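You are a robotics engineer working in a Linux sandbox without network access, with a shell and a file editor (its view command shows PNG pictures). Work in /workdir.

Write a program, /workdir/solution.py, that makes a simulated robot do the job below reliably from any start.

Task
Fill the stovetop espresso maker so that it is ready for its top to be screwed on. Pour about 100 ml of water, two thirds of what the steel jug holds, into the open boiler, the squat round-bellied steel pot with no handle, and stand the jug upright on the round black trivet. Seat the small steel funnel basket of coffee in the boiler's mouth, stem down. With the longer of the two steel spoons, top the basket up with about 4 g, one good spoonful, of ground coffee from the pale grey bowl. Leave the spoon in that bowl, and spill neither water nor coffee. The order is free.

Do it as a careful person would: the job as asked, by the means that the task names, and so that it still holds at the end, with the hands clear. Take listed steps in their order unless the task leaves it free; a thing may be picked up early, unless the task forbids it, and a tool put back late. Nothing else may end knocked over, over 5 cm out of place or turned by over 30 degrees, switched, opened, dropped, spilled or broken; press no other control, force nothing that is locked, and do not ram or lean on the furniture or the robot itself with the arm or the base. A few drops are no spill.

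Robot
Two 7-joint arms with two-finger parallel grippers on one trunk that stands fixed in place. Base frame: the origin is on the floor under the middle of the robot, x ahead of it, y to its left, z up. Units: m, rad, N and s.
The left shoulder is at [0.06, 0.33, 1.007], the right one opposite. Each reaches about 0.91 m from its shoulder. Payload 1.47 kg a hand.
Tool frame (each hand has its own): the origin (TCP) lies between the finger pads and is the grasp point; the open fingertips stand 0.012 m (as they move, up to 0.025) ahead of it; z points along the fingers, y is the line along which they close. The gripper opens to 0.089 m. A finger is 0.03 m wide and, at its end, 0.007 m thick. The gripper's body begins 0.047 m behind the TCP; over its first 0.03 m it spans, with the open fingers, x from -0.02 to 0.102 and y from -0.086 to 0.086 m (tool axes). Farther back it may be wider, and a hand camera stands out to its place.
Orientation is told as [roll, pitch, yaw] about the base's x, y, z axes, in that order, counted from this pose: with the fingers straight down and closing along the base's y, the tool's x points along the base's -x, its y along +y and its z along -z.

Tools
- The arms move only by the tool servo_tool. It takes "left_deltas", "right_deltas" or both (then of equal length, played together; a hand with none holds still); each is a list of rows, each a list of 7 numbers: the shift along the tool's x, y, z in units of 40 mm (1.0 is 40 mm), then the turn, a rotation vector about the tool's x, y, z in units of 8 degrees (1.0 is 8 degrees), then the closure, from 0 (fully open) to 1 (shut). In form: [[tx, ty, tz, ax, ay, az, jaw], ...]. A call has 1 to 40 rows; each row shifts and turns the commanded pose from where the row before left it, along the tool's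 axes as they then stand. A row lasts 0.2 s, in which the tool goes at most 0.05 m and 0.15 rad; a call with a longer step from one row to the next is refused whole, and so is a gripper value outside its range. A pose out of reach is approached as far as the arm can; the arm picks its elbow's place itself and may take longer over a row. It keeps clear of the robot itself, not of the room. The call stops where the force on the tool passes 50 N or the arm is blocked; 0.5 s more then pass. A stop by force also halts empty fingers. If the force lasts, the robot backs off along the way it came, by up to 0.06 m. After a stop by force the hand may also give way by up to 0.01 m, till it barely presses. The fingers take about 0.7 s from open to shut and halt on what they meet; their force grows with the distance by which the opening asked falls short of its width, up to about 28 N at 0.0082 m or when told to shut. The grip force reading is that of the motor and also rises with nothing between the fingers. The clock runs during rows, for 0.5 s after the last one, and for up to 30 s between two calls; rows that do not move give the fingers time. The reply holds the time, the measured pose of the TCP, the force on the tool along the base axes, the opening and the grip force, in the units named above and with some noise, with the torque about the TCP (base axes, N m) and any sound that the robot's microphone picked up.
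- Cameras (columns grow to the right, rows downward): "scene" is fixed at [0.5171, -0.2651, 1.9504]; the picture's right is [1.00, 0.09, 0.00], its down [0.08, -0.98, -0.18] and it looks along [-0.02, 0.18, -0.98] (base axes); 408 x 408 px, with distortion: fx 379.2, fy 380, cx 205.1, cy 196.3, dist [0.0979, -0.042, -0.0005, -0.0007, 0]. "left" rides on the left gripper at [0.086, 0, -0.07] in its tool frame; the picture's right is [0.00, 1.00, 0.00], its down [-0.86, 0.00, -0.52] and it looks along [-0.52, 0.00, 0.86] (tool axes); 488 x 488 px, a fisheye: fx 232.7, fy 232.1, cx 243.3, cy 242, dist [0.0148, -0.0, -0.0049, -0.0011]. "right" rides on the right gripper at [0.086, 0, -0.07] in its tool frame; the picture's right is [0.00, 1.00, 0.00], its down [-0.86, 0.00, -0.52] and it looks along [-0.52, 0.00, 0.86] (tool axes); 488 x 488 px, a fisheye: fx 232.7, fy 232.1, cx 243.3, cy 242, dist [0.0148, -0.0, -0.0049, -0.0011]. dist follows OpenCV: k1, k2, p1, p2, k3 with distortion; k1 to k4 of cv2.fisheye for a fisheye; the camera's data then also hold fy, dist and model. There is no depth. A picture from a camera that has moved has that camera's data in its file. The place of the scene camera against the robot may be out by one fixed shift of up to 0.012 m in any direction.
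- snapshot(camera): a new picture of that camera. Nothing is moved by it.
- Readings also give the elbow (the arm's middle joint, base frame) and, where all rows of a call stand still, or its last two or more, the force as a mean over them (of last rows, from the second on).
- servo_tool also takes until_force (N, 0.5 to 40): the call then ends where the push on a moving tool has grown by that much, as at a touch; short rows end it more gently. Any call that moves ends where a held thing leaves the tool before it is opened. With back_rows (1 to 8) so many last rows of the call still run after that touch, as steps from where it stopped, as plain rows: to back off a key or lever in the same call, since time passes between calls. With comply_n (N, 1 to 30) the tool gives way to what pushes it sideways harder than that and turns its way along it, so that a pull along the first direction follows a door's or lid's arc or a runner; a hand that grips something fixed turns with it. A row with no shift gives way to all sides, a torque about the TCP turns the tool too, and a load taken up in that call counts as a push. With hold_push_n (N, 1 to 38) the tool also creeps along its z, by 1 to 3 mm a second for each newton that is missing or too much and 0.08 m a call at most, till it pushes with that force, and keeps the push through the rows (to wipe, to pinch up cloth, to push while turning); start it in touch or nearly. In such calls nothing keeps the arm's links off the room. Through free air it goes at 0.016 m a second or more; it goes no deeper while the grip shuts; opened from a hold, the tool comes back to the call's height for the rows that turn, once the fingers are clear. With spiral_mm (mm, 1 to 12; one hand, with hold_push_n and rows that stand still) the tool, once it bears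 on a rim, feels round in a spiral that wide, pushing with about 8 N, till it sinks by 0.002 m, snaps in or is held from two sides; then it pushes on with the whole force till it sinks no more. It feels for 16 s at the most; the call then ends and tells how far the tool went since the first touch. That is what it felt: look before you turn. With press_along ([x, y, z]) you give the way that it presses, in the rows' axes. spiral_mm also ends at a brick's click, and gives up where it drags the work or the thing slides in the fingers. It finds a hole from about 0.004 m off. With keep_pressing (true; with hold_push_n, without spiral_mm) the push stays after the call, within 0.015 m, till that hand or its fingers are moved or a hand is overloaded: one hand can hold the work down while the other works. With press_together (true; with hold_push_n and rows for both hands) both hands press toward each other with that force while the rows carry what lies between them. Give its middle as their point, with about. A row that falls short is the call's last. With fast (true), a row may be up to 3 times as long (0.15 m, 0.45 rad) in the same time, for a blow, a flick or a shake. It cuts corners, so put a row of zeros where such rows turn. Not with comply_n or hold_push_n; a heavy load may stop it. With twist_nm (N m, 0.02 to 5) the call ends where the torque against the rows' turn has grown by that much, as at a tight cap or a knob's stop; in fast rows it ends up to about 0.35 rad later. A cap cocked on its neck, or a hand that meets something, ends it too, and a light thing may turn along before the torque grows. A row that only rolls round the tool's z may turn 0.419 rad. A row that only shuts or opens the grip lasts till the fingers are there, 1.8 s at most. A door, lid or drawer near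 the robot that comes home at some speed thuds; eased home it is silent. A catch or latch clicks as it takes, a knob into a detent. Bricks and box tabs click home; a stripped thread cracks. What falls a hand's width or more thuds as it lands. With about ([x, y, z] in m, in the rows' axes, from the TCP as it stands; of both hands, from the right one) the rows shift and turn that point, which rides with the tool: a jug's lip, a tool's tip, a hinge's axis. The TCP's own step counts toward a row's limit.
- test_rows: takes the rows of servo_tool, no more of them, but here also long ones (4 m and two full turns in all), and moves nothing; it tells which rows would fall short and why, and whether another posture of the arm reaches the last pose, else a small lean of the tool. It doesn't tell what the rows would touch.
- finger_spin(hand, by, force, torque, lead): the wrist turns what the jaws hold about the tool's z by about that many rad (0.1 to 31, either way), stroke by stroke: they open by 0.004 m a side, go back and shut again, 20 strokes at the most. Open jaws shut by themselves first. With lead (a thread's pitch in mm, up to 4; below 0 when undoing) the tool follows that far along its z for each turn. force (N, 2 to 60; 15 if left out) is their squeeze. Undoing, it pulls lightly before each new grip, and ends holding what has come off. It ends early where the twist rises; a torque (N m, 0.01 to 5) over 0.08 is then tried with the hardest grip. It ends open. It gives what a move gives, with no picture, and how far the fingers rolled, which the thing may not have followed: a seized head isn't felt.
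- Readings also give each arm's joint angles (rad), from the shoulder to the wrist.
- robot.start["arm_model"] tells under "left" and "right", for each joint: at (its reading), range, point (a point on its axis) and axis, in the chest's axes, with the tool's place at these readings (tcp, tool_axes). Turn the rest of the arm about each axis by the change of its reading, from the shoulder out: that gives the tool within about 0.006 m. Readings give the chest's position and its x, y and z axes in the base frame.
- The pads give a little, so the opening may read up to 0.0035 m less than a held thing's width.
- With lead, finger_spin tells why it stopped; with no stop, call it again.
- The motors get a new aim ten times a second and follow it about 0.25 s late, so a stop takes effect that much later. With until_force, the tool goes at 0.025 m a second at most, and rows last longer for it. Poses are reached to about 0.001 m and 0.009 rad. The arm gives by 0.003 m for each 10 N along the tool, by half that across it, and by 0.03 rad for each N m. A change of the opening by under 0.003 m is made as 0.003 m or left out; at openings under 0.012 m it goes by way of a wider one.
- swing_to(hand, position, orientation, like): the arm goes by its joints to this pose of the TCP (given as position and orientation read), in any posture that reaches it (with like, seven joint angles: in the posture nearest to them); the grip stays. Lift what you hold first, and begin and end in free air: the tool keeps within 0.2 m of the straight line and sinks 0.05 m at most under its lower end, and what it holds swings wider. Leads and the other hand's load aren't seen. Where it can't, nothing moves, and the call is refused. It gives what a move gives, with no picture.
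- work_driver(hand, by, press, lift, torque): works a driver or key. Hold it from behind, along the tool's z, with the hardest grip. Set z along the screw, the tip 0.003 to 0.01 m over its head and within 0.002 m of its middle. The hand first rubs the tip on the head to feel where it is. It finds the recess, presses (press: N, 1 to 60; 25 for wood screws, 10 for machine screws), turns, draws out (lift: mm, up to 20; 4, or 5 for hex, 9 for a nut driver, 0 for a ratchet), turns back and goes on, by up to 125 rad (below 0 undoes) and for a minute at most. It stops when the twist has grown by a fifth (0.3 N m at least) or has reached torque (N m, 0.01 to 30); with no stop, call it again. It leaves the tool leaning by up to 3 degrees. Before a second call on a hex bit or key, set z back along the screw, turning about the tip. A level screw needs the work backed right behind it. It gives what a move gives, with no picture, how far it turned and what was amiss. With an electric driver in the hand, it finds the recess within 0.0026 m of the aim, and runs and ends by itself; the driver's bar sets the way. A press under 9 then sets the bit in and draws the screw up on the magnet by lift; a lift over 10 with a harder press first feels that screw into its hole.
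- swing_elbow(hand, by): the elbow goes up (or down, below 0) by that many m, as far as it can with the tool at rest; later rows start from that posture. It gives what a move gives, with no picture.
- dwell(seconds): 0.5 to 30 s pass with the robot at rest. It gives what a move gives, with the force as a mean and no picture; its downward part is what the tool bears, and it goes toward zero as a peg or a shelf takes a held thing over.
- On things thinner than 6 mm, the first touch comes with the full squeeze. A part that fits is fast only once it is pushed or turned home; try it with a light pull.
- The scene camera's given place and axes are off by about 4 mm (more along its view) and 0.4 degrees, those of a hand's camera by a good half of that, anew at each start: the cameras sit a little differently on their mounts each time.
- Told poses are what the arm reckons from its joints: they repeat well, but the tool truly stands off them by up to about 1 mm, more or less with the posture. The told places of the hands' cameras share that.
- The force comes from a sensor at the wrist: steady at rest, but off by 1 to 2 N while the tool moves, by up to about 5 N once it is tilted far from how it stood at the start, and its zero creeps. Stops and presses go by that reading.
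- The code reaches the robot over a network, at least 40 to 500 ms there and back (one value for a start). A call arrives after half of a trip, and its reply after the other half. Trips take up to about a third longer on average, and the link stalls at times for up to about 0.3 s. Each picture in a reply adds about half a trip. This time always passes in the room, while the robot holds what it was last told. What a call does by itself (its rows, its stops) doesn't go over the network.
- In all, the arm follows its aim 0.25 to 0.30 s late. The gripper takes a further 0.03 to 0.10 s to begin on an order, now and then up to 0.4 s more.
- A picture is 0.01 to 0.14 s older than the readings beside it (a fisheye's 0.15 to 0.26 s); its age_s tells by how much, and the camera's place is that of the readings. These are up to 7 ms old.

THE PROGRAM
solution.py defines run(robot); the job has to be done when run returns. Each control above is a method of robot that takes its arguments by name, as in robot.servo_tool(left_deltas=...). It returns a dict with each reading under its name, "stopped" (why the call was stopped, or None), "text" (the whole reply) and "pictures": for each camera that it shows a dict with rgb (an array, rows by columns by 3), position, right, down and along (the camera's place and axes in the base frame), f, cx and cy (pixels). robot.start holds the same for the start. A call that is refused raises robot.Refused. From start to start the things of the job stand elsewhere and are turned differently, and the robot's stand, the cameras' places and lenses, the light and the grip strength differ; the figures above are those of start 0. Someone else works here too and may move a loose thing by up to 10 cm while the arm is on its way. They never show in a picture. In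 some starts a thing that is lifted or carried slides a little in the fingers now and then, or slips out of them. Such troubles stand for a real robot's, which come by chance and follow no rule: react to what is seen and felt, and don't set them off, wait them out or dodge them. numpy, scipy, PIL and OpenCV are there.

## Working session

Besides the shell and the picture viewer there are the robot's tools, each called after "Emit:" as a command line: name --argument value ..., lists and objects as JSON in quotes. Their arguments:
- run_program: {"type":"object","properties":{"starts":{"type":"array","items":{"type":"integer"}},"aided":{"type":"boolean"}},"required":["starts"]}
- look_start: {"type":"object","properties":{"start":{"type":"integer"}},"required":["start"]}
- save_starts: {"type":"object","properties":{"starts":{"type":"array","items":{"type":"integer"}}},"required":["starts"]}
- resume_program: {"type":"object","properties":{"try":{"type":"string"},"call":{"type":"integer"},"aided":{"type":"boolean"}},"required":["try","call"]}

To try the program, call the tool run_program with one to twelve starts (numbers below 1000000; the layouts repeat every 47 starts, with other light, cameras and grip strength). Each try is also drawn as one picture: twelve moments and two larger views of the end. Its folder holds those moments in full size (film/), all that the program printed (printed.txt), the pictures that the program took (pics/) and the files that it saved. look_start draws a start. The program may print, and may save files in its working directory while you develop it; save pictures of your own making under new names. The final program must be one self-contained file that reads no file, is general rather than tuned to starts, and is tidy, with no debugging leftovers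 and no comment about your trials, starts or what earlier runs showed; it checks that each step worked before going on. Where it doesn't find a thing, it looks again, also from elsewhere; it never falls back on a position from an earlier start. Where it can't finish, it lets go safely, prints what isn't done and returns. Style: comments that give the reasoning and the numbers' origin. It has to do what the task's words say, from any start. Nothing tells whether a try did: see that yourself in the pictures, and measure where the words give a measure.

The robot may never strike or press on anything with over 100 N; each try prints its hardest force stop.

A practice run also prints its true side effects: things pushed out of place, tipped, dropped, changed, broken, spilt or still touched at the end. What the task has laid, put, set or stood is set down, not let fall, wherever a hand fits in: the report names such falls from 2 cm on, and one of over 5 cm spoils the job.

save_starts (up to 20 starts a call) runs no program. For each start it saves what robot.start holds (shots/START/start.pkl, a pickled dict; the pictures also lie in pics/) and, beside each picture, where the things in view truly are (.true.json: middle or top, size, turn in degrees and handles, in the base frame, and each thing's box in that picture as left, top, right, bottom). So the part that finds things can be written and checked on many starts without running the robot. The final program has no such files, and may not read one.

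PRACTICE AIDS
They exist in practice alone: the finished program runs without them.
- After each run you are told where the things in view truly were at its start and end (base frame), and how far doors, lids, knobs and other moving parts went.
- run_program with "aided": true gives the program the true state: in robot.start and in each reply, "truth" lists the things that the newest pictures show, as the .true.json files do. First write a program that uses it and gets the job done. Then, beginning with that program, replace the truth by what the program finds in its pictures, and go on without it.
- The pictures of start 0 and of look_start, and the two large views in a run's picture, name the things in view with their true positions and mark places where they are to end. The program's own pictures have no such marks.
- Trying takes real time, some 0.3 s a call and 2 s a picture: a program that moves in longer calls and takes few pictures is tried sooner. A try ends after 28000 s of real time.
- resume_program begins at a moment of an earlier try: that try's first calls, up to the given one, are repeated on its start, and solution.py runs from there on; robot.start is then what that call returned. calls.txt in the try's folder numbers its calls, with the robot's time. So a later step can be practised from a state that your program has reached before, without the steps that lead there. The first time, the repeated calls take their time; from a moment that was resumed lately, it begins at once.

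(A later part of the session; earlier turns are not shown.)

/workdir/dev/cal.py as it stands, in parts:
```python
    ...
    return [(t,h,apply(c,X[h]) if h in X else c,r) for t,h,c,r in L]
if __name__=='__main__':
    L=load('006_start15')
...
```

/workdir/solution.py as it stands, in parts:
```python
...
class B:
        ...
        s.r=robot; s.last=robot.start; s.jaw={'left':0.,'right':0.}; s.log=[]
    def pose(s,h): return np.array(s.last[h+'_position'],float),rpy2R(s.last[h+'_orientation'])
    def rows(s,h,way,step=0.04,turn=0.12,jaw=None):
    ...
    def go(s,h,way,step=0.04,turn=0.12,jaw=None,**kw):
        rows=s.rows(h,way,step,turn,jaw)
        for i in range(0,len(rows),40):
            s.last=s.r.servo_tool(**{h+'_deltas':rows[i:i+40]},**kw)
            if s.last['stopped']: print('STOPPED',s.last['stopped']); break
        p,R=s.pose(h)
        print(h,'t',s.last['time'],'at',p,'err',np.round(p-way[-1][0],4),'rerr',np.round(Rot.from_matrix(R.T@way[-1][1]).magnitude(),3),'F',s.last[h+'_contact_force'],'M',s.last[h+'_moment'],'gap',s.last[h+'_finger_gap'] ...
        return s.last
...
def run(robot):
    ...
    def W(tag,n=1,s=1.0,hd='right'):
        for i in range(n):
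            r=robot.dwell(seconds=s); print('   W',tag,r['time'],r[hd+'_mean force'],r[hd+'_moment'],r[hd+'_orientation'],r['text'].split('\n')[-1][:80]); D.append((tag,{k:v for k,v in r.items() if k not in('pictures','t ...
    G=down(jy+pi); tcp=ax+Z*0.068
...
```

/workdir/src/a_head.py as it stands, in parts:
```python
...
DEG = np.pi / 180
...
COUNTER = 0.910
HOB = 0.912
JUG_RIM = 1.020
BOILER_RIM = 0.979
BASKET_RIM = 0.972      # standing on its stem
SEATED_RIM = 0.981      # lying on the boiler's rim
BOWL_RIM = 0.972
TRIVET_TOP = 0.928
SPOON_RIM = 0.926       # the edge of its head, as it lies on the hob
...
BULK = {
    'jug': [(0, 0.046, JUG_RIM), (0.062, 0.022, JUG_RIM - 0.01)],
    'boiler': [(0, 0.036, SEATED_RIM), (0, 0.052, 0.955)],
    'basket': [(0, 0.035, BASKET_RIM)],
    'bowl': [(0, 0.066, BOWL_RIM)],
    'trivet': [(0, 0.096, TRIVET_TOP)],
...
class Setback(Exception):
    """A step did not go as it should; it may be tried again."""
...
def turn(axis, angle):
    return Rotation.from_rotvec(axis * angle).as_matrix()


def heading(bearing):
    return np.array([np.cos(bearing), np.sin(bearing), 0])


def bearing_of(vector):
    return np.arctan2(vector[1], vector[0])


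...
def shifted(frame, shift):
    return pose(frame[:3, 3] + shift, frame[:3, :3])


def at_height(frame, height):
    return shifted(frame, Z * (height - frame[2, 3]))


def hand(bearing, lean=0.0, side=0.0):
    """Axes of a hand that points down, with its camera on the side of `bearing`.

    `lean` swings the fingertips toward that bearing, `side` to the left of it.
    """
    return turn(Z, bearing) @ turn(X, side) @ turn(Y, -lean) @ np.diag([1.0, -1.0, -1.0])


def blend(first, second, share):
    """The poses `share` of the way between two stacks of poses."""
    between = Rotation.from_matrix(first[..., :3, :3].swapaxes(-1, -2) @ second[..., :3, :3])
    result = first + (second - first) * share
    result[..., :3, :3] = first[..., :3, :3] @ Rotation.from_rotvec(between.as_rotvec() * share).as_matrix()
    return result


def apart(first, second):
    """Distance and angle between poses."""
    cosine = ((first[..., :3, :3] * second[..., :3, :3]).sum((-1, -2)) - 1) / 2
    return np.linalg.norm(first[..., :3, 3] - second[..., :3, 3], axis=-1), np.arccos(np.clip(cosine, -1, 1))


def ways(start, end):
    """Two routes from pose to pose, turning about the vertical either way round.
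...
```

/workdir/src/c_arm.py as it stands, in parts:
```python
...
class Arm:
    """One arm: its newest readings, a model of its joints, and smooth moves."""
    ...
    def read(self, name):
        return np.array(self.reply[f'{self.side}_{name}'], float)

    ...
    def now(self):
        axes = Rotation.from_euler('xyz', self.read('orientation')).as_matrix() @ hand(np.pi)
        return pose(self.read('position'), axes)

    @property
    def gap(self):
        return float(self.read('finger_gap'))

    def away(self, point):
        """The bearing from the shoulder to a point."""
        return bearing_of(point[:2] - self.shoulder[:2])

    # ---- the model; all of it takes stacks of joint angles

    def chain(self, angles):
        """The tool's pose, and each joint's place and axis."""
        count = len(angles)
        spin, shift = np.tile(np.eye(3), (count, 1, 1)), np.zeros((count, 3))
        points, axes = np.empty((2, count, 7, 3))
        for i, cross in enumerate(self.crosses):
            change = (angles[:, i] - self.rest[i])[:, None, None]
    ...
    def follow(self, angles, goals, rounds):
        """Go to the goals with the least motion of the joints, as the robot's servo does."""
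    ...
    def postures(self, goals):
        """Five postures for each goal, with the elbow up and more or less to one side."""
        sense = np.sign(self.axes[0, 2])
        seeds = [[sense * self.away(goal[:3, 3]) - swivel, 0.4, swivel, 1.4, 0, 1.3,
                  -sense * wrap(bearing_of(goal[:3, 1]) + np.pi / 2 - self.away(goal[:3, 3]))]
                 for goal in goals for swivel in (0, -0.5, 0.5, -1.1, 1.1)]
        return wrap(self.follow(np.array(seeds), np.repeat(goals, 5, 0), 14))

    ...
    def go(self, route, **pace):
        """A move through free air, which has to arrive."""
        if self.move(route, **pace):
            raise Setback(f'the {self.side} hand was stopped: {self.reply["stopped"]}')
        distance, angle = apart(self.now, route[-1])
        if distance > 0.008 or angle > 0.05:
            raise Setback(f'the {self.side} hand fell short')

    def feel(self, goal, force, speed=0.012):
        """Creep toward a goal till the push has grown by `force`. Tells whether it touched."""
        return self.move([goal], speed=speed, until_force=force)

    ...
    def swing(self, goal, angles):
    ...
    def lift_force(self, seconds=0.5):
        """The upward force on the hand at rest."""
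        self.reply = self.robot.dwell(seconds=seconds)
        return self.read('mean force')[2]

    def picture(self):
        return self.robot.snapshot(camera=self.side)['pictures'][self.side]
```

```bash
cd /workdir; cat > src/b_see.py <<'E'


# ---------------------------------------------------------------- seeing

class View:
    """A hand camera's picture, with its place corrected by the measured `mount` error."""

    def __init__(self, picture, mount):
        self.rgb = np.ascontiguousarray(picture['rgb'])
        axes = Rotation.from_matrix([picture['right'], picture['down'], picture['along']]).as_matrix()
        self.position = np.array(picture['position']) + mount[:3] @ axes
        self.axes = Rotation.from_rotvec(mount[3:]).as_matrix() @ axes
        self.focal = np.array([picture['f'], picture['fy']])
        self.centre = np.array([picture['cx'], picture['cy']])
        self.lens = np.r_[np.array(picture['dist'])[3::-1], 1]

    def pixels(self, points):
        """Where points appear in the fisheye picture."""
        seen = (points - self.position) @ self.axes.T
        across = np.hypot(seen[..., 0], seen[..., 1]) + 1e-9
        angle = np.arctan2(across, seen[..., 2])
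        return seen[..., :2] * (angle * np.polyval(self.lens, angle ** 2) / across)[..., None] * self.focal + self.centre

    def sample(self, points):
        """The colours at a grid of points."""
        return cv2.remap(self.rgb, self.pixels(points).astype(np.float32), None, cv2.INTER_CUBIC)


def sheet(frame, reach, step):
    """A square grid of points in a frame's x-y plane; columns go along x, rows along y."""
    ticks = np.arange(-round(reach / step), round(reach / step) + 1) * step
    return frame[:3, 3] + ticks[None, :, None] * frame[:3, 0] + ticks[:, None, None] * frame[:3, 1]


def mount_error(pictures):
    """How a hand camera really sits: the shift and turn that make its views of the counter agree."""
    views = [View(picture, np.zeros(6)) for picture in pictures]
    step, reach = 0.001, 0.25
    marks = []
    for view in views:
        centre = np.r_[view.position[:2], COUNTER]
        flat = cv2.cvtColor(view.sample(sheet(pose(centre), reach, step)), cv2.COLOR_RGB2GRAY)
        spots, looks = cv2.SIFT_create(1500, contrastThreshold=0.02).detectAndCompute(flat, None)
        # OpenCV's SIFT reports its spots a quarter of a pixel too far along both axes.
        points = np.array([centre + np.r_[(np.array(spot.pt) - 0.25) * step - reach, 0] for spot in spots])
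        marks.append((points, looks / np.linalg.norm(looks, axis=1, keepdims=True)))
    pairs = []
    for i, (points, looks) in enumerate(marks):
        for j, (others, other_looks) in enumerate(marks[:i]):
            likeness = looks @ other_looks.T * (np.linalg.norm(points[:, None] - others, axis=2) < 0.02)
            best = likeness.argmax(1)
            sure = (likeness.max(1) > 0.94) & (likeness.argmax(0)[best] == np.arange(len(best)))
            pairs.append([(k, (spots - views[k].position) @ views[k].axes.T)
                          for k, spots in ((i, points[sure]), (j, others[best[sure]]))])

    def misses(mount):
        def landing(index, rays):
            view = View(pictures[index], mount)
            rays = rays @ view.axes
            return view.position[:2] + rays[:, :2] * (COUNTER - view.position[2]) / rays[:, 2:]
        return np.concatenate([(landing(*first) - landing(*second)).ravel() for first, second in pairs])

    def costs(mount):
        # Misses count less beyond 0.5 mm (speckles off the counter's plane, wrong pairs);
        # the error itself is expected to be some 2 mm and 4 mrad.
        miss = misses(mount) / 0.0005
        return np.r_[miss / (1 + miss ** 2) ** 0.25, mount[:3] / 0.002, mount[3:] / 0.004]

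    return least_squares(costs, np.zeros(6), x_scale=1e-3).x
E
cat > src/d_job.py <<'E'


# ---------------------------------------------------------------- the job

Option = namedtuple('Option', 'cost route note', defaults=[None])
Plan = namedtuple('Plan', 'cost route note angles')

OPEN_GAP = 0.089
# The opening of the shut fingers when they hold each thing.
HELD_GAP = {'jug': (0.070, 0.086), 'basket': (0.058, 0.073), 'spoon': (0.003, 0.018)}
# From this height up, a hand's joints may swing it about over everything on the counter.
SAFE_HEIGHT = 1.13

# Where the left hand looks over the counter from (x, y, z, bearing, lean); the right hand mirrors it.
# The views differ in place, bearing and lean, so that they also show how the camera sits.
SURVEY = [(0.42, 0.27, 1.16, -100 * DEG, 10 * DEG), (0.54, 0.14, 1.18, -15 * DEG, 30 * DEG),
          (0.37, 0.20, 1.13, 25 * DEG, 10 * DEG)]

# The jug is held from above, its rim just under the palm (0.047 behind the TCP), so that the
# pads bear close to its centre of mass. Held higher or by the handle it swivels and spills.
JUG_GRIP_HEIGHT = JUG_RIM - 0.047
# It may still swivel by up to 12 degrees, till the rim meets the palm. This is its spout half way.
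SPOUT = np.array([-0.038, 0, -0.047])
JUG_BALLS = [(*(0.03 * heading(a * 60 * DEG))[:2], 0.055, 0.016) for a in range(6)] + [(0.06, 0, 0, 0.03)]
WATER_ML = 100
NEWTON_PER_ML = 0.00981

BASKET_BALLS = [(0, 0, 0.02, 0.035), (0, 0, 0.065, 0.012)]

# The spoon's frame lies in the middle of its head, x toward the tip.
SPOON_JAW = 0.7
SPOON_GRIP_BACK = 0.095


class Job:
    def __init__(self, robot):
        self.robot = robot
        self.left, self.right = Arm(robot, 'left'), Arm(robot, 'right')
        self.things = {}    # name: pose of its rim, for what stands about
        self.held = {}      # arm: (name, the hand's pose when it took it)

    def other(self, arm):
        return self.left if arm is self.right else self.right

    # ---- planning

    def clearances(self, arm, balls, touching, avoid):
        """For stacks of spheres, the least distance to each obstacle."""
        centres, radii = balls[..., :3], balls[..., 3]
        gaps, far = [], 0
        for name, thing in self.things.items():
            for offset, radius, top in BULK[name]:
                middle = thing[:2, 3] + offset * thing[:2, 0]
                far = max(far, middle[0] + radius)
                if name not in touching:
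                    aside = np.linalg.norm(centres[..., :2] - middle, axis=-1) - radius
                    above = centres[..., 2] - top
                    gaps.append(np.hypot(aside.clip(0), above.clip(0)) + np.maximum(aside, above).clip(None, 0) - radii)
        # Jars and pans stand behind the things of the job; none of them is higher than 1.15.
        gaps.append(np.maximum(far + 0.1 - centres[..., 0], centres[..., 2] - 1.15) - radii)
        gaps = [gap.min(-1) for gap in gaps]
        # The fingers may go down to the counter, the rest may not.
        gaps.append((centres[..., 4:, 2] - radii[..., 4:]).min(-1) - HOB)
        other = self.other(arm)
        if avoid is None:
            avoid = other.balls(other.read('joint angles')[None], other.gap)[0]
        between = np.min([(np.linalg.norm(centres - ball[:3], axis=-1) - radii - ball[3]).min(-1) for ball in avoid], 0)
        return np.stack(gaps + [between - 0.02], -1)

    def plans(self, arm, options, swing=False, gap=None, load=(), touching=(), avoid=None):
        """The options that the arm can follow, best first.

        With `swing` the arm first goes by its joints to the start of a route, in a posture of
        its choice; else it sets out from where it is.
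        """
        if not options:
            return []
        routes, start = np.array([option.route for option in options]), arm.read('joint angles')
        if swing:
            angles = arm.postures(routes[:, 0])
            routes = np.repeat(routes, len(angles) // len(options), 0)
            trail = [start + (angles - start) * share for share in (0.2, 0.4, 0.6, 0.8, 1)]
        else:
            angles = np.tile(start, (len(options), 1))
            routes = np.concatenate([np.tile(arm.now, (len(options), 1, 1, 1)), routes], 1)
            trail = []
        first, miss = max(len(trail) - 1, 0), np.zeros(len(routes))
        if swing:
            miss = apart(arm.chain(angles)[0], routes[:, 0])[0]
        for leg in range(routes.shape[1] - 1):
            distance, angle = apart(routes[:, leg], routes[:, leg + 1])
            count = int(max(distance.max() / 0.05, angle.max() / 0.3)) + 1
            for step in range(count):
                goals = blend(routes[:, leg], routes[:, leg + 1], (step + 1) / count)
                angles = arm.follow(angles, goals, 3)
                distance, angle = apart(arm.chain(angles)[0], goals)
                miss = np.maximum(miss, distance + 0.1 * angle)
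                trail.append(angles)
        trail = np.stack(trail, 1)
        # Margins, as shares of a comfortable one. The elbow is straight at 0.4 rad, and the
        # arm gets in its own way with the elbow or the wrist folded beyond about 2.8 rad.
        low, high = arm.low + 0.05, arm.high - 0.05
        low[3], high[3], high[5] = 0.62, 2.75, 2.6
        joints = np.minimum(trail - low, high - trail).min(1) / 0.35
        able = np.flatnonzero((miss < 0.002) & (joints.min(1) > 0))
        if not len(able):
            return []
        balls = arm.balls(trail[able].reshape(-1, 7), arm.gap if gap is None else gap, load)
        room = self.clearances(arm, balls, touching, avoid).reshape(len(able), trail.shape[1], -1).min(1) / 0.03
        margins = np.hstack([joints[able], room])
        travel = np.abs(np.diff(trail[able], axis=1, prepend=np.tile(start, (len(able), 1, 1)))).max(2).sum(1)
        # A swivelled shoulder brings the elbow down, so that counts against a route too.
        costs = ((1 - margins).clip(0) ** 2).sum(1) + 0.05 * travel + 0.1 * np.abs(trail[able, :, 2]).max(1)
        found = []
        for index, cost, margin in zip(able, costs, margins.min(1)):
            option = options[index * len(options) // len(routes)]
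            if margin > 0:
                found.append(Plan(option.cost + cost, option.route, option.note, trail[index, first:]))
        return sorted(found, key=lambda plan: plan.cost)

    def plan(self, purpose, arm, options, **how):
        found = self.plans(arm, options, **how)
        if not found:
            raise Setback(f'the {arm.side} arm has no way to {purpose}')
        return found[0]

    @staticmethod
    def overhead(arm, frame, height=SAFE_HEIGHT):
        """A pose raised to `height`, and drawn in as far as the arm needs to reach it."""
        raised = at_height(frame, max(height, frame[2, 3]))
        # The wrist lies 0.26 behind the TCP and easily gets 0.66 from the shoulder.
        wrist = raised[:3, 3] - 0.26 * raised[:3, 2] - arm.shoulder
        excess = np.hypot(*wrist[:2]) - np.sqrt(0.66 ** 2 - wrist[2] ** 2)
        return shifted(raised, -max(excess, 0) * heading(bearing_of(wrist)))

    def rise(self, arm):
        if arm.now[2, 3] < SAFE_HEIGHT - 0.01:
            arm.go([self.overhead(arm, arm.now, arm.now[2, 3] + 0.06), self.overhead(arm, arm.now)])

    def reach(self, purpose, arm, options, **how):
        """Swing an empty hand to the start of the best route, and return its plan."""
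        self.rise(arm)
        plan = self.plan(purpose, arm, options, swing=True, **how)
        arm.swing(plan.route[0], plan.angles[0])
        return plan

    def park(self, arm):
        """Take a hand out to its side, clear of the counter and of the other arm's work."""
        spot = np.array([0.30, 0.48 * arm.outward, 1.22])
        if np.linalg.norm(arm.now[:3, 3] - spot) > 0.02:
            self.reach('its rest', arm, [Option(0, [pose(spot, hand(b * DEG))]) for b in range(0, 360, 30)])

    # ---- looking

    def view(self, arm):
        return View(arm.picture(), arm.mount)

    def tour(self, arm):
        """Pictures of the whole counter from a free hand."""
        pictures = []
        for x, y, z, bearing, lean in SURVEY:
            spot = pose((x, y * arm.outward, z), hand(bearing * arm.outward, lean))
            self.rise(arm)
            for plan in self.plans(arm, [Option(0, [spot])], swing=True)[:1]:
                arm.swing(spot, plan.angles[0])
                pictures.append(arm.picture())
        return pictures

    def survey(self):
        views = []
        for arm in (self.left, self.right):
            self.park(self.other(arm))
            pictures = [self.robot.start['pictures'][arm.side]] + self.tour(arm)
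            arm.mount = mount_error(pictures)
            views += [View(picture, arm.mount) for picture in pictures]
        for name in BULK:
            self.things[name] = self.find(name, views)

    def look(self, arm, name):
        """Find a thing again from where the hand is. Returns the motion from its old to its new pose."""
        old = self.things[name]
        self.things[name] = self.find(name, [self.view(arm)], old)
        return self.things[name] @ np.linalg.inv(old)

    def approach(self, arm, name, options, **how):
        """Bring an empty hand close over a thing, and return the rest of its route, aimed by a last look."""
        for _ in range(4):
            plan = self.reach(f'the {name}', arm, options(self.things[name]), touching=[name], **how)
            arm.go([plan.route[1]], jaw=1 - how['gap'] / OPEN_GAP)
            old = self.things[name]
            motion = self.look(arm, name)
            distance, angle = apart(old, self.things[name])
            if distance < 0.015 and angle < 12 * DEG:
                return [motion @ step for step in plan.route[1:]]
        raise Setback(f'the {name} does not stay in its place')

    # ---- holding

    def take(self, arm, name):
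        """Shut the fingers on a thing."""
        arm.grip(1.0)
        self.held[arm] = (name, arm.now)
        self.check_grip(arm)
        return self.things.pop(name)

    def check_grip(self, arm):
        name = self.held[arm][0]
        least, most = HELD_GAP[name]
        if not least < arm.gap < most:
            del self.held[arm]
            raise Setback(f'the {name} is not in the fingers (opening {arm.gap:.3f})')

    def carry(self, arm, route, **pace):
        arm.go(route, **pace)
        self.check_grip(arm)

    # ---- water

    def lift_jug(self):
        arm = self.right

        def options(jug):
            grip = pose((*jug[:2, 3], JUG_GRIP_HEIGHT), hand(bearing_of(jug[:, 0])))
            return [Option(0, [self.overhead(arm, grip), shifted(grip, 0.09 * Z), grip])]

        above, grip = self.approach(arm, 'jug', options, gap=OPEN_GAP)
        arm.go([above], speed=0.05)
        # Down till the palm meets the rim. A touch higher up is a finger on the jug.
        arm.feel(shifted(grip, -0.006 * Z), 2, speed=0.025)
        if abs(arm.now[2, 3] - JUG_GRIP_HEIGHT) > 0.005:
            raise Setback('the fingers did not pass round the jug')
        arm.go([shifted(arm.now, 0.001 * Z)])
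        empty = arm.lift_force()
        self.take(arm, 'jug')
        self.carry(arm, [shifted(grip, 0.02 * Z)], speed=0.05)
        weight = empty - arm.lift_force()
        print('jug weight', weight)

    def over_boiler(self, bearing, tilt, rise=0.0):
        """The hand's pose with the spout over the boiler and the jug's base toward `bearing`.

        The spout stays 0.03 above the rim, as the hand's body needs that much when it lies level,
        and 0.006 short of the middle, as the water leaves it forward.
        """
        axes = hand(bearing, tilt)
        spout = self.things['boiler'][:3, 3] + 0.006 * heading(bearing) + (0.03 + rise) * Z
        return pose(spout - axes @ SPOUT, axes)

    def weigh(self, arm, frame, count=3):
        """The upward force at a pose. Each move leaves the sensor off by some 0.06 N, so take several."""
        forces = []
        for _ in range(count):
            arm.go([shifted(frame, 0.01 * Z), frame], speed=0.05)
            forces.append(arm.lift_force())
        print('weigh', forces)
        return np.mean(forces)

    def watch_options(self, arm, target):
        """Poses from which a hand's camera sees a point well, from all round."""
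        options = []
        for around in np.arange(0, 360, 30) * DEG:
            for facing, lean, distance, slope in ((0, 50, 0.30, 45), (0, 50, 0.40, 35), (60, 20, 0.30, 50), (-60, 20, 0.30, 50)):
                axes = hand(around + np.pi + facing * DEG, lean * DEG, -np.sign(facing) * 15 * DEG)
                camera = target + distance * (np.cos(slope * DEG) * heading(around) + np.sin(slope * DEG) * Z)
                spot = pose(camera - axes @ (0.086, 0, -0.07), axes)
                options.append(Option(0, [self.overhead(arm, spot), spot], around))
        return options

    def pour(self):
        arm = self.right
        self.park(self.left)
        self.lift_jug()
        ready, steepest = 54 * DEG, 96 * DEG
        lifted = at_height(arm.now, 1.075)
        options = []
        for bearing in arm.away(self.things['boiler'][:3, 3]) + np.arange(-120, 121, 15) * DEG:
            tilts = [self.over_boiler(bearing, tilt) for tilt in np.linspace(ready, steepest, 4)]
            for way in ways(lifted, self.over_boiler(bearing, ready, 0.06)):
                options.append(Option(0, [lifted, *way, *tilts], bearing))
        plan = self.plan('the boiler', arm, options, load=JUG_BALLS)
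        bearing = plan.note
        busy = arm.balls(plan.angles[::2], arm.gap, JUG_BALLS).reshape(-1, 4)
        options = [option._replace(cost=2 * np.cos(option.note - bearing) ** 2)
                   for option in self.watch_options(self.left, self.things['boiler'][:3, 3])]
        watch = self.reach('a view of the boiler', self.left, options, avoid=busy)
        self.left.go(watch.route[1:])
        self.look(self.left, 'boiler')
        self.carry(arm, plan.route[:5], speed=0.12, spin=0.45)
        self.look(self.left, 'boiler')
        self.carry(arm, [self.over_boiler(bearing, ready)], speed=0.08)
        full = self.weigh(arm, self.over_boiler(bearing, ready), 5)
        tilt, poured = 74 * DEG, 0
        while True:
            self.look(self.left, 'boiler')
            self.carry(arm, [self.over_boiler(bearing, t) for t in np.linspace(ready, tilt - 6 * DEG, 4)[1:]], spin=0.25)
            self.carry(arm, [self.over_boiler(bearing, tilt)], spin=0.08)
            arm.lift_force(2.0)
            self.view(arm)
            self.carry(arm, [self.over_boiler(bearing, t) for t in np.linspace(tilt, ready, 4)[1:]], spin=0.4)
            poured = (self.weigh(arm, self.over_boiler(bearing, ready)) - full) / NEWTON_PER_ML
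            print('tilt', tilt / DEG, 'poured', poured)
            if poured > WATER_ML - 8 or tilt >= steepest:
                break
            tilt = min(tilt + min((WATER_ML - poured) / 10, 7) * DEG, steepest)
        self.carry(arm, [self.over_boiler(bearing, ready, 0.06)], speed=0.08)

    def stand_jug(self):
        arm = self.right

        def options():
            result = []
            middle = self.things['trivet'][:3, 3]
            for bearing in arm.away(middle) + np.arange(-90, 91, 30) * DEG:
                for short in (0, 0.02, 0.035):
                    # Leaning by half of what the jug may have swivelled stands it nearly upright.
                    down = pose(middle - short * heading(arm.away(middle)) + (JUG_GRIP_HEIGHT - COUNTER + 0.003) * Z,
                                hand(bearing, 6 * DEG))
                    above = self.overhead(arm, down, 1.075)
                    for way in ways(arm.now, above):
                        result.append(Option(30 * short, [*way, shifted(down, 0.02 * Z), down]))
            return result

        plan = self.plan('the trivet', arm, options(), load=JUG_BALLS, touching=['trivet'])
        self.carry(arm, plan.route[:4], speed=0.15, spin=0.5)
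        motion = self.look(arm, 'trivet')
        near, down = [motion @ step for step in plan.route[4:]]
        self.carry(arm, [near], speed=0.1)
        hanging = arm.lift_force()
        for _ in range(6):
            arm.feel(shifted(down, -0.012 * Z), 4)
            borne = arm.lift_force() - hanging
            print('borne', borne, arm.now[2, 3])
            if borne > 2:
                break
        arm.grip(0.0)
        del self.held[arm]
        self.things['jug'] = pose((*arm.now[:2, 3], JUG_RIM), turn(Z, bearing_of(arm.now[:, 0])))
        self.rise(arm)
        self.view(arm)
        self.park(arm)

    # ---- basket

    def seat_basket(self):
        arm = self.left
        # The fingertips, 0.0195 ahead of the TCP at this opening, reach 0.006 below the flange.
        depth = 0.0135

        def options(basket):
            result = []
            for bearing in arm.away(basket[:3, 3]) + np.arange(-90, 91, 30) * DEG:
                grip = pose(basket[:3, 3] + depth * Z, hand(bearing))
                result.append(Option(0, [self.overhead(arm, grip), shifted(grip, 0.055 * Z), grip]))
            return result

        above, grip = self.approach(arm, 'basket', options, gap=OPEN_GAP)
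        arm.go([above, grip], speed=0.06)
        for jaw in (0.16, 0.2, 0.24, 0.28):
            arm.grip(jaw)
        self.take(arm, 'basket')
        lifted = at_height(grip, BOILER_RIM + 0.09)
        self.carry(arm, [lifted], speed=0.08)
        self.view(arm)
        mouth = self.things['boiler'][:3, 3]
        options = []
        for bearing in arm.away(mouth) + np.arange(-120, 121, 30) * DEG:
            seat = pose((*mouth[:2], SEATED_RIM + depth), hand(bearing))
            for way in ways(lifted, self.overhead(arm, seat, lifted[2, 3])):
                options.append(Option(0, [*way, shifted(seat, 0.045 * Z), seat]))
        plan = self.plan('the boiler', arm, options, load=BASKET_BALLS, touching=['boiler'])
        self.carry(arm, plan.route[:4], speed=0.12, spin=0.5)
        motion = self.look(arm, 'boiler')
        near, seat = [motion @ step for step in plan.route[4:]]
        self.carry(arm, [near], speed=0.06)
        seat = self.look(arm, 'boiler') @ seat
        arm.go([at_height(seat, near[2, 3] - 0.01)], speed=0.05)
        arm.feel(seat, 2)
        print('seat short by', arm.now[2, 3] - seat[2, 3])
        self.view(arm)
        arm.grip(0.15)
        del self.held[arm]
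        arm.go([shifted(arm.now, 0.055 * Z)], speed=0.08)
        self.view(arm)

    # ---- coffee

    @staticmethod
    def spoon_grip(facing, lean, side=0.0):
        """The hand's pose in the frame of a spoon that lies flat."""
        axes = hand(facing, lean, side)
        # The fingertips' lowest corner goes down to the hob beside the handle's arch.
        corner = np.array([-0.015 * np.clip(lean / (15 * DEG), -1, 1), 0, 0.025])
        return pose((-SPOON_GRIP_BACK, 0, HOB - SPOON_RIM) - axes @ corner, axes)

    def spoon_options(self, arm, spoon, grips):
        options = []
        for cost, grip in grips:
            down = spoon @ grip
            options.append(Option(cost, [self.overhead(arm, down), self.overhead(arm, down, down[2, 3] + 0.04), down], grip))
        return options

    def lift_spoon(self, arm, grips):
        gap = (1 - SPOON_JAW) * OPEN_GAP
        above, down = self.approach(arm, 'spoon', lambda spoon: self.spoon_options(arm, spoon, grips), gap=gap)
        arm.go([shifted(down, 0.012 * Z)], speed=0.08)
        arm.feel(shifted(down, -0.006 * Z), 3)
        arm.go([shifted(arm.now, 0.0007 * Z)])
        spoon = self.take(arm, 'spoon')
        self.in_hand = np.linalg.solve(arm.now, spoon)
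        self.carry(arm, [self.overhead(arm, arm.now, arm.now[2, 3] + 0.04)], speed=0.08)
        self.view(arm)

    def spoon_balls(self):
        return [(*(self.in_hand @ (s, 0, 0, 1))[:3], radius) for s, radius in ((0.012, 0.018), (-0.012, 0.018), (-0.15, 0.015))]

    def spoon_at(self, point, bearing, pitch=0.0, roll=0.0):
        """The hand's pose for the spoon's head at a point; `pitch` lowers its tip."""
        return pose(point, turn(Z, bearing) @ turn(Y, pitch) @ turn(X, roll)) @ np.linalg.inv(self.in_hand)

    def take_spoon(self):
        good = [(cost, self.spoon_grip(0, lean * DEG)) for cost, lean in ((0.1, 30), (0, 40), (0.1, 50))]
        self.lift_spoon(self.left, good)

    def scoop(self):
        arm = self.left
        stroke = [(0, 1.02, 0), (-0.02, 0.99, 38), (-0.012, 0.955, 38), (0.010, 0.947, 28), (0.018, 0.96, 14), (0.016, 0.985, 0), (0.005, 1.01, 0)]
        bowl = self.things['bowl'][:3, 3]
        lifted = self.overhead(arm, arm.now, arm.now[2, 3] + 1.02 - (arm.now @ self.in_hand)[2, 3])
        options = []
        for bearing in arm.away(bowl) + np.arange(-90, 91, 15) * DEG:
            route = [self.spoon_at((*bowl[:2], z) + along * heading(bearing), bearing, pitch * DEG) for along, z, pitch in stroke]
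            options += [Option(0, [lifted, *way, *route[1:]], bearing) for way in ways(lifted, route[0])]
        plan = self.plan('the bowl', arm, options, load=self.spoon_balls(), touching=['bowl'])
        self.carry(arm, plan.route[:5], speed=0.15)
        motion = self.look(arm, 'bowl')
        route = [motion @ step for step in plan.route[5:]]
        self.carry(arm, route[:1], speed=0.1)
        self.carry(arm, route[1:], speed=0.03, spin=0.25)
        self.view(arm)


def run(robot):
    job = Job(robot)
    job.survey()
    job.pour()
    job.stand_jug()
    job.seat_basket()
    job.take_spoon()
    job.scoop()
E
cat > dev/hook.py <<'E'


# ================= development hook (not part of the final program)
import pickle as _pk, time as _tm, traceback as _tb
np.set_printoptions(precision=4, suppress=True, linewidth=170)
_NAMES = {'jug': 'steel milk jug', 'boiler': 'moka pot', 'basket': 'coffee funnel basket', 'bowl': 'cereal bowl', 'trivet': 'trivet', 'spoon': 'spoon'}
_TRUTH, _LOG, _T = {}, [], [0.0]
def _true(name):
    t = _TRUTH.get(_NAMES[name])
    if t is None: return None
    c = np.array(t.get('top', t.get('centre')), float); yaw = t['yaw'] * DEG
    if name == 'jug': return pose((*(c - 0.019 * heading(yaw))[:2], c[2] + 0.055), turn(Z, yaw))
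    if name == 'spoon': return pose((*(c + 0.065 * heading(yaw))[:2], SPOON_RIM), turn(Z, yaw))
    return pose((*c[:2], {'boiler': BOILER_RIM, 'basket': BASKET_RIM, 'bowl': BOWL_RIM, 'trivet': TRIVET_TOP}[name]))
class _Spy:
    def __init__(s, robot):
        s.r = robot; s.start = robot.start; s.Refused = robot.Refused; s.last = robot.start; s.n = 0; s.note(robot.start)
        _LOG.append(dict(tag='start', start={k: v for k, v in robot.start.items()}))
    def note(s, r):
        for t in r.get('truth') or []: _TRUTH[t['name']] = t
    def __getattr__(s, name):
        def call(**kw):
            r = getattr(s.r, name)(**kw); s.note(r); s.n += 1
            if name == 'snapshot':
                st = [f.name for f in _tb.extract_stack() if f.name not in ('call', 'picture', 'view', 'run', '<module>', '_run')][-3:]
                _LOG.append(dict(tag='/'.join(st), n=s.n, cam=kw['camera'], pic=r['pictures'][kw['camera']], truth=dict(_TRUTH), fresh=[t['name'] for t in r.get('truth') or []],
                                 reply={k: v for k, v in s.last.items() if k not in ('pictures', 'truth', 'text')}))
            else:
                s.last = r; _T[0] = r['time']
                if r['stopped']: print(f'   [{s.n} t={r["time"]}] stopped:', r['stopped'][:110])
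            return r
        return call
def _trace(cls, names):
    for n in names:
        def wrapf(f, n=n):
            def g(self, *a, **k):
                t = _tm.time(); r = f(self, *a, **k); extra = ''
                if n == 'plan': extra = f'{a[0]}: cost {r.cost:.2f} note {np.round(r.note / DEG) if np.ndim(r.note) == 0 and r.note is not None else ""} q {r.angles[0].round(2)} -> {r.angles[-1].round(2)}'
                print(f'[{getattr(self.robot, "n", 0)} t={_T[0]:.0f}] {n} {extra} ({_tm.time() - t:.1f}s real)'); return r
            return g
        if hasattr(cls, n): setattr(cls, n, wrapf(getattr(cls, n)))
_trace(Job, ['plan', 'survey', 'lift_jug', 'pour', 'stand_jug', 'seat_basket', 'lift_spoon', 'lay_spoon', 'take_spoon', 'scoop', 'tip_in', 'leave_spoon'])
if not hasattr(Job, 'find'):
    Job.find = lambda self, name, views, near=None: _true(name)
_run = run
def run(robot):
    spy = _Spy(robot)
    try: _run(spy)
    except Exception: print(_tb.format_exc())
    finally:
        if not getattr(robot, 'fake', False): _pk.dump(_LOG, open('log.pkl', 'wb'))
E
cat > dev/build.sh <<'E'
#!/bin/bash
# usage: build.sh [extra dev files...]   ("final" builds without the hook)
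cd /workdir
if [ "$1" = final ]; then cat src/a_head.py src/b_see.py src/c_arm.py src/d_job.py > solution.py
else cat src/a_head.py src/b_see.py src/c_arm.py src/d_job.py dev/hook.py "$@" > solution.py; fi
python -m py_compile solution.py
E
chmod +x dev/build.sh
cat > dev/fake.py <<'E'
"""kinematic stand-in for the robot, to test the planning offline"""
import sys,pickle,json,copy,io,contextlib,time,numpy as np
from scipy.spatial.transform import Rotation as Rot
def load(extra=''):
    G={}; src=''.join(open(f'/workdir/src/{f}.py').read() for f in('a_head','b_see','c_arm','d_job'))+open('/workdir/dev/hook.py').read()+extra
    exec(compile(src,'prog','exec'),G); return G
def truths(s):
    T={}
    for c in('scene','left','right'):
        for t in json.load(open(f'/workdir/shots/{s}/pics/000_{c}.true.json'))['things']: T.setdefault(t['name'],t)
    return T
class Refused(Exception): pass
class Fake:
    fake=True; Refused=Refused
    def __init__(s,G,n,rng=None):
        s.G=G; s.start=pickle.load(open(f'/workdir/shots/{n}/start.pkl','rb')); s.T=truths(n); s.t=0
        G['_TRUTH'].clear(); G['_TRUTH'].update(s.T)
        s.obj={k:G['_true'](k) for k in G['_NAMES']}
        if rng is not None:
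            for tries in range(100):
                k=rng.choice(list(s.obj)); P=s.obj[k].copy(); P[:3,3]+=rng.uniform(.04,.1)*G['heading'](rng.uniform(0,7))
                if k in('jug','spoon'): P[:3,:3]=G['turn'](G['Z'],rng.uniform(0,7))
                if P[0,3]>0.3 and all(np.linalg.norm(P[:2,3]+o*P[:2,0]-Q[:2,3]-o2*Q[:2,0])>r+r2+0.03 for j,Q in s.obj.items() if j!=k for o,r,_ in G['BULK'][k] for o2,r2,_ in G['BULK'][j]):
                    s.obj[k]=P; s.moved=k; break
        s.arm={h:G['Arm'](s,h) for h in('left','right')}; s.q={h:s.arm[h].rest.copy() for h in s.arm}; s.gap={h:0.0888 for h in s.arm}; s.held={}; s.water=150; s.log=[]; s.cmd={h:s.pose(h) for h in s.arm}
    def pose(s,h): return s.arm[h].chain(s.q[h][None])[0][0]
    def reply(s,stopped=None):
        r=dict(stopped=stopped,time=round(s.t,1),text='')
        for h in s.arm:
            P=s.pose(h); r[h+'_position']=P[:3,3]; r[h+'_orientation']=Rot.from_matrix(P[:3,:3]@np.diag([-1,1,-1])).as_euler('xyz'); r[h+'_joint angles']=s.q[h].copy(); r[h+'_finger_gap']=s.gap[h]
            f=0
            if h in s.held:
                k,rel=s.held[h]; s.obj[k]=P@rel
                if k=='jug':
                    tilt=np.degrees(np.arccos(np.clip(s.obj[k][2,2],-1,1)))-12; s.water=min(s.water,max(0,50+(78-tilt)*9)); f=-(2.21+s.water*0.00981)
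                    if getattr(s,'rest',False): f=1
                if k=='basket': f=-0.55
            r[h+'_mean force']=r[h+'_contact_force']=[0,0,f]
        return r
    def servo_tool(s,until_force=None,**kw):
        h='left' if 'left_deltas' in kw else 'right'; A=s.arm[h]; stopped=None; s.rest=False
        rows=kw[h+'_deltas']; assert 1<=len(rows)<=40
        for row in rows:
            assert np.linalg.norm(row[:3])*0.04<=0.05 and np.linalg.norm(row[3:6])*np.radians(8)<=0.15,row
            C=s.cmd[h]@s.G['pose'](np.array(row[:3])*0.04,Rot.from_rotvec(np.array(row[3:6])*np.radians(8)).as_matrix()); s.t+=0.2
            if until_force:
                k=s.held.get(h,[None])[0]; low=min((C@(x,0,0.025,1))[2] for x in(-.015,.015))
                floor={None:0.973 if s.gap[h]>0.08 else C[2,3]-low+0.912,'jug':0.994 if np.linalg.norm(C[:2,3]-s.obj['trivet'][:2,3])<.08 else .976,'basket':0.9985,'spoon':C[2,3]-low+0.912}[k]
                if C[2,3]<floor: C[2,3]=floor; stopped='touch'; s.rest=True
            s.cmd[h]=C; s.q[h]=np.clip(A.follow(s.q[h][None],C[None],4)[0],A.low,A.high)
            g=0.0888*(1-row[6])
            if h in s.held:
                if g>s.gap[h]: s.reply(); del s.held[h]; s.gap[h]=g
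            else:
                s.gap[h]=g
                for k,w,off in(('jug',0.0784,0),('basket',0.0672,0),('spoon',0.01,-0.09)):
                    if g<w and np.linalg.norm((s.obj[k]@(off,0,0,1))[:3]-C[:3,3])<(0.055 if k=='jug' else 0.04): s.held[h]=(k,np.linalg.solve(C,s.obj[k])); s.gap[h]=w; break
            s.reply()
            if stopped: break
        s.t+=0.9
        return s.reply(stopped)
    def swing_to(s,hand,position,orientation,like):
        s.t+=1+abs(np.array(like)-s.q[hand]).max()/0.75; s.q[hand]=np.array(like); s.cmd[hand]=s.pose(hand); return s.reply()
    def dwell(s,seconds): s.t+=seconds+0.5; return s.reply()
    def snapshot(s,camera): s.t+=0.5; s.pics=getattr(s,'pics',0)+1; return dict(pictures=s.start['pictures'])
def trial(G,n,rng=None,verbose=False):
    F=Fake(G,n,rng); G['_LOG'].clear()
    def find(self,name,views,near=None,*a,**k):
        P=F.obj[name].copy()
        return G['pose'](P[:3,3],G['turn'](G['Z'],G['bearing_of'](P[:,0])) if name in('jug','spoon') else np.eye(3))
    G['Job'].find=find; G['mount_error']=lambda p: np.zeros(6)
    for f in G.get('_FAKE',[]): f(F)
    out=io.StringIO()
    with contextlib.redirect_stdout(sys.stdout if verbose else out): G['run'](F)
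    return F,out.getvalue()
if __name__=='__main__':
    G=load(open('/workdir/dev/fakehook.py').read() if __import__('os').path.exists('/workdir/dev/fakehook.py') else '')
    a=sys.argv[1:]; seed=None
    if a and a[0].startswith('seed'): seed=int(a.pop(0)[4:])
    ids=[int(x) for x in a] or [i for i in range(40) if i!=11]
    for n in ids:
        t=time.time(); F,out=trial(G,n,None if seed is None else np.random.default_rng(seed*100+n),verbose=len(ids)==1)
        bad=[l for l in out.split('\n') if 'Setback' in l and 'raise' not in l or 'Error' in l or 'not done' in l.lower() or 'again' in l]
        costs=[l.split('plan ')[1].split(' note')[0] for l in out.split('\n') if '] plan ' in l and float(l.split('cost ')[1].split()[0])>1.3]
        print(n,getattr(F,'moved',''),f'robot {F.t:.0f}s pics {F.pics} cpu {time.time()-t:.0f}s lifts {out.count("] lift_spoon")}',bad,costs,flush=True)
E
python dev/fake.py 16
```

```text
[0 t=0] plan its rest: cost 0.07 note  q [-0.56 -0.5   0.    1.77  0.    1.88 -1.08] -> [-0.56 -0.5   0.    1.77  0.    1.88 -1.08] (0.0s real)
[3 t=7] plan its rest: cost 0.11 note  q [ 0.69 -0.76 -0.58  1.73 -0.44  2.04  1.08] -> [ 0.69 -0.76 -0.58  1.73 -0.44  2.04  1.08] (0.0s real)
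[6 t=13] survey  (0.1s real)
[6 t=13] plan the jug: cost 0.15 note  q [ 0.59 -0.5  -0.    2.04  0.    1.6   0.8 ] -> [ 0.59 -0.52  0.    2.51  0.    1.15  0.8 ] (0.0s real)
   [11 t=23.5] stopped: touch
jug weight 3.6814999999999998
[16 t=29] lift_jug  (0.1s real)
[16 t=29] plan the boiler: cost 0.82 note -18.0 q [ 0.59 -0.54  0.    2.35  0.    1.34  0.8 ] -> [ 0.85  0.4   0.65  2.02 -1.68  1.96  2.35] (0.0s real)
[16 t=29] plan a view of the boiler: cost 0.25 note 60.0 q [ 0.57 -0.57 -0.56  2.06  0.14  1.58 -0.91] -> [ 0.57 -0.58 -0.56  2.1   0.14  1.55 -0.92] (0.3s real)
weigh [np.float64(-3.6814999999999998), np.float64(-3.6814999999999998), np.float64(-3.6814999999999998), np.float64(-3.6814999999999998), np.float64(-3.6814999999999998)]
weigh [np.float64(-3.6814999999999998), np.float64(-3.6814999999999998), np.float64(-3.6814999999999998)]
tilt 74.0 poured 0.0
weigh [np.float64(-3.4951099999994186), np.float64(-3.4951099999994186), np.float64(-3.4951099999994186)]
tilt 81.0 poured 19.000000000059195
weigh [np.float64(-2.877079999999536), np.float64(-2.877079999999536), np.float64(-2.877079999999536)]
tilt 88.0 poured 82.00000000004731
weigh [np.float64(-2.718158000000004), np.float64(-2.718158000000004), np.float64(-2.718158000000004)]
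tilt 89.79999999999526 poured 98.19999999999959
[81 t=140] pour  (0.7s real)
[81 t=140] plan the trivet: cost 0.66 note  q [ 0.48  0.08  0.75  1.89 -0.99  1.37  1.89] -> [-0.05  0.12  0.26  1.83 -0.14  1.21  1.68] (0.0s real)
   [86 t=150.8] stopped: touch
borne 3.718158000000004 0.9939999999999867
[90 t=155] plan its rest: cost 0.05 note  q [-0.56 -0.5  -0.    1.77  0.    1.88  1.01] -> [-0.56 -0.5  -0.    1.77  0.    1.88  1.01] (0.0s real)
[91 t=157] stand_jug  (0.1s real)
[92 t=159] plan the basket: cost 0.10 note  q [ 0.74 -0.53 -0.47  2.   -0.23  1.62 -0.79] -> [ 0.71 -0.56 -0.55  2.43 -0.3   1.23 -0.77] (0.0s real)
[103 t=174] plan the boiler: cost 0.74 note  q [ 0.74 -0.57 -0.48  2.2  -0.25  1.46 -0.78] -> [ 1.03 -0.4  -0.29  2.34 -0.12  1.19 -0.94] (0.0s real)
   [109 t=185.8] stopped: touch
seat short by 0.004000000000004
[113 t=190] seat_basket  (0.1s real)
[114 t=192] plan the spoon: cost 0.13 note  q [ 0.64 -0.02 -0.02  1.86 -0.47  0.72  0.75] -> [ 0.64  0.18 -0.09  2.12 -0.94  0.31  1.25] (0.0s real)
   [119 t=201.5] stopped: touch
[123 t=206] lift_spoon  (0.0s real)
[123 t=206] take_spoon  (0.0s real)
[123 t=206] plan the bowl: cost 0.53 note 51.0 q [ 0.62  0.07 -0.04  2.08 -0.71  0.43  1.01] -> [ 0.69  0.16 -0.14  1.82 -0.74  1.17  1.74] (0.0s real)
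[128 t=219] scoop  (0.1s real)
16  robot 219s pics 25 cpu 1s lifts 0 [] []
```

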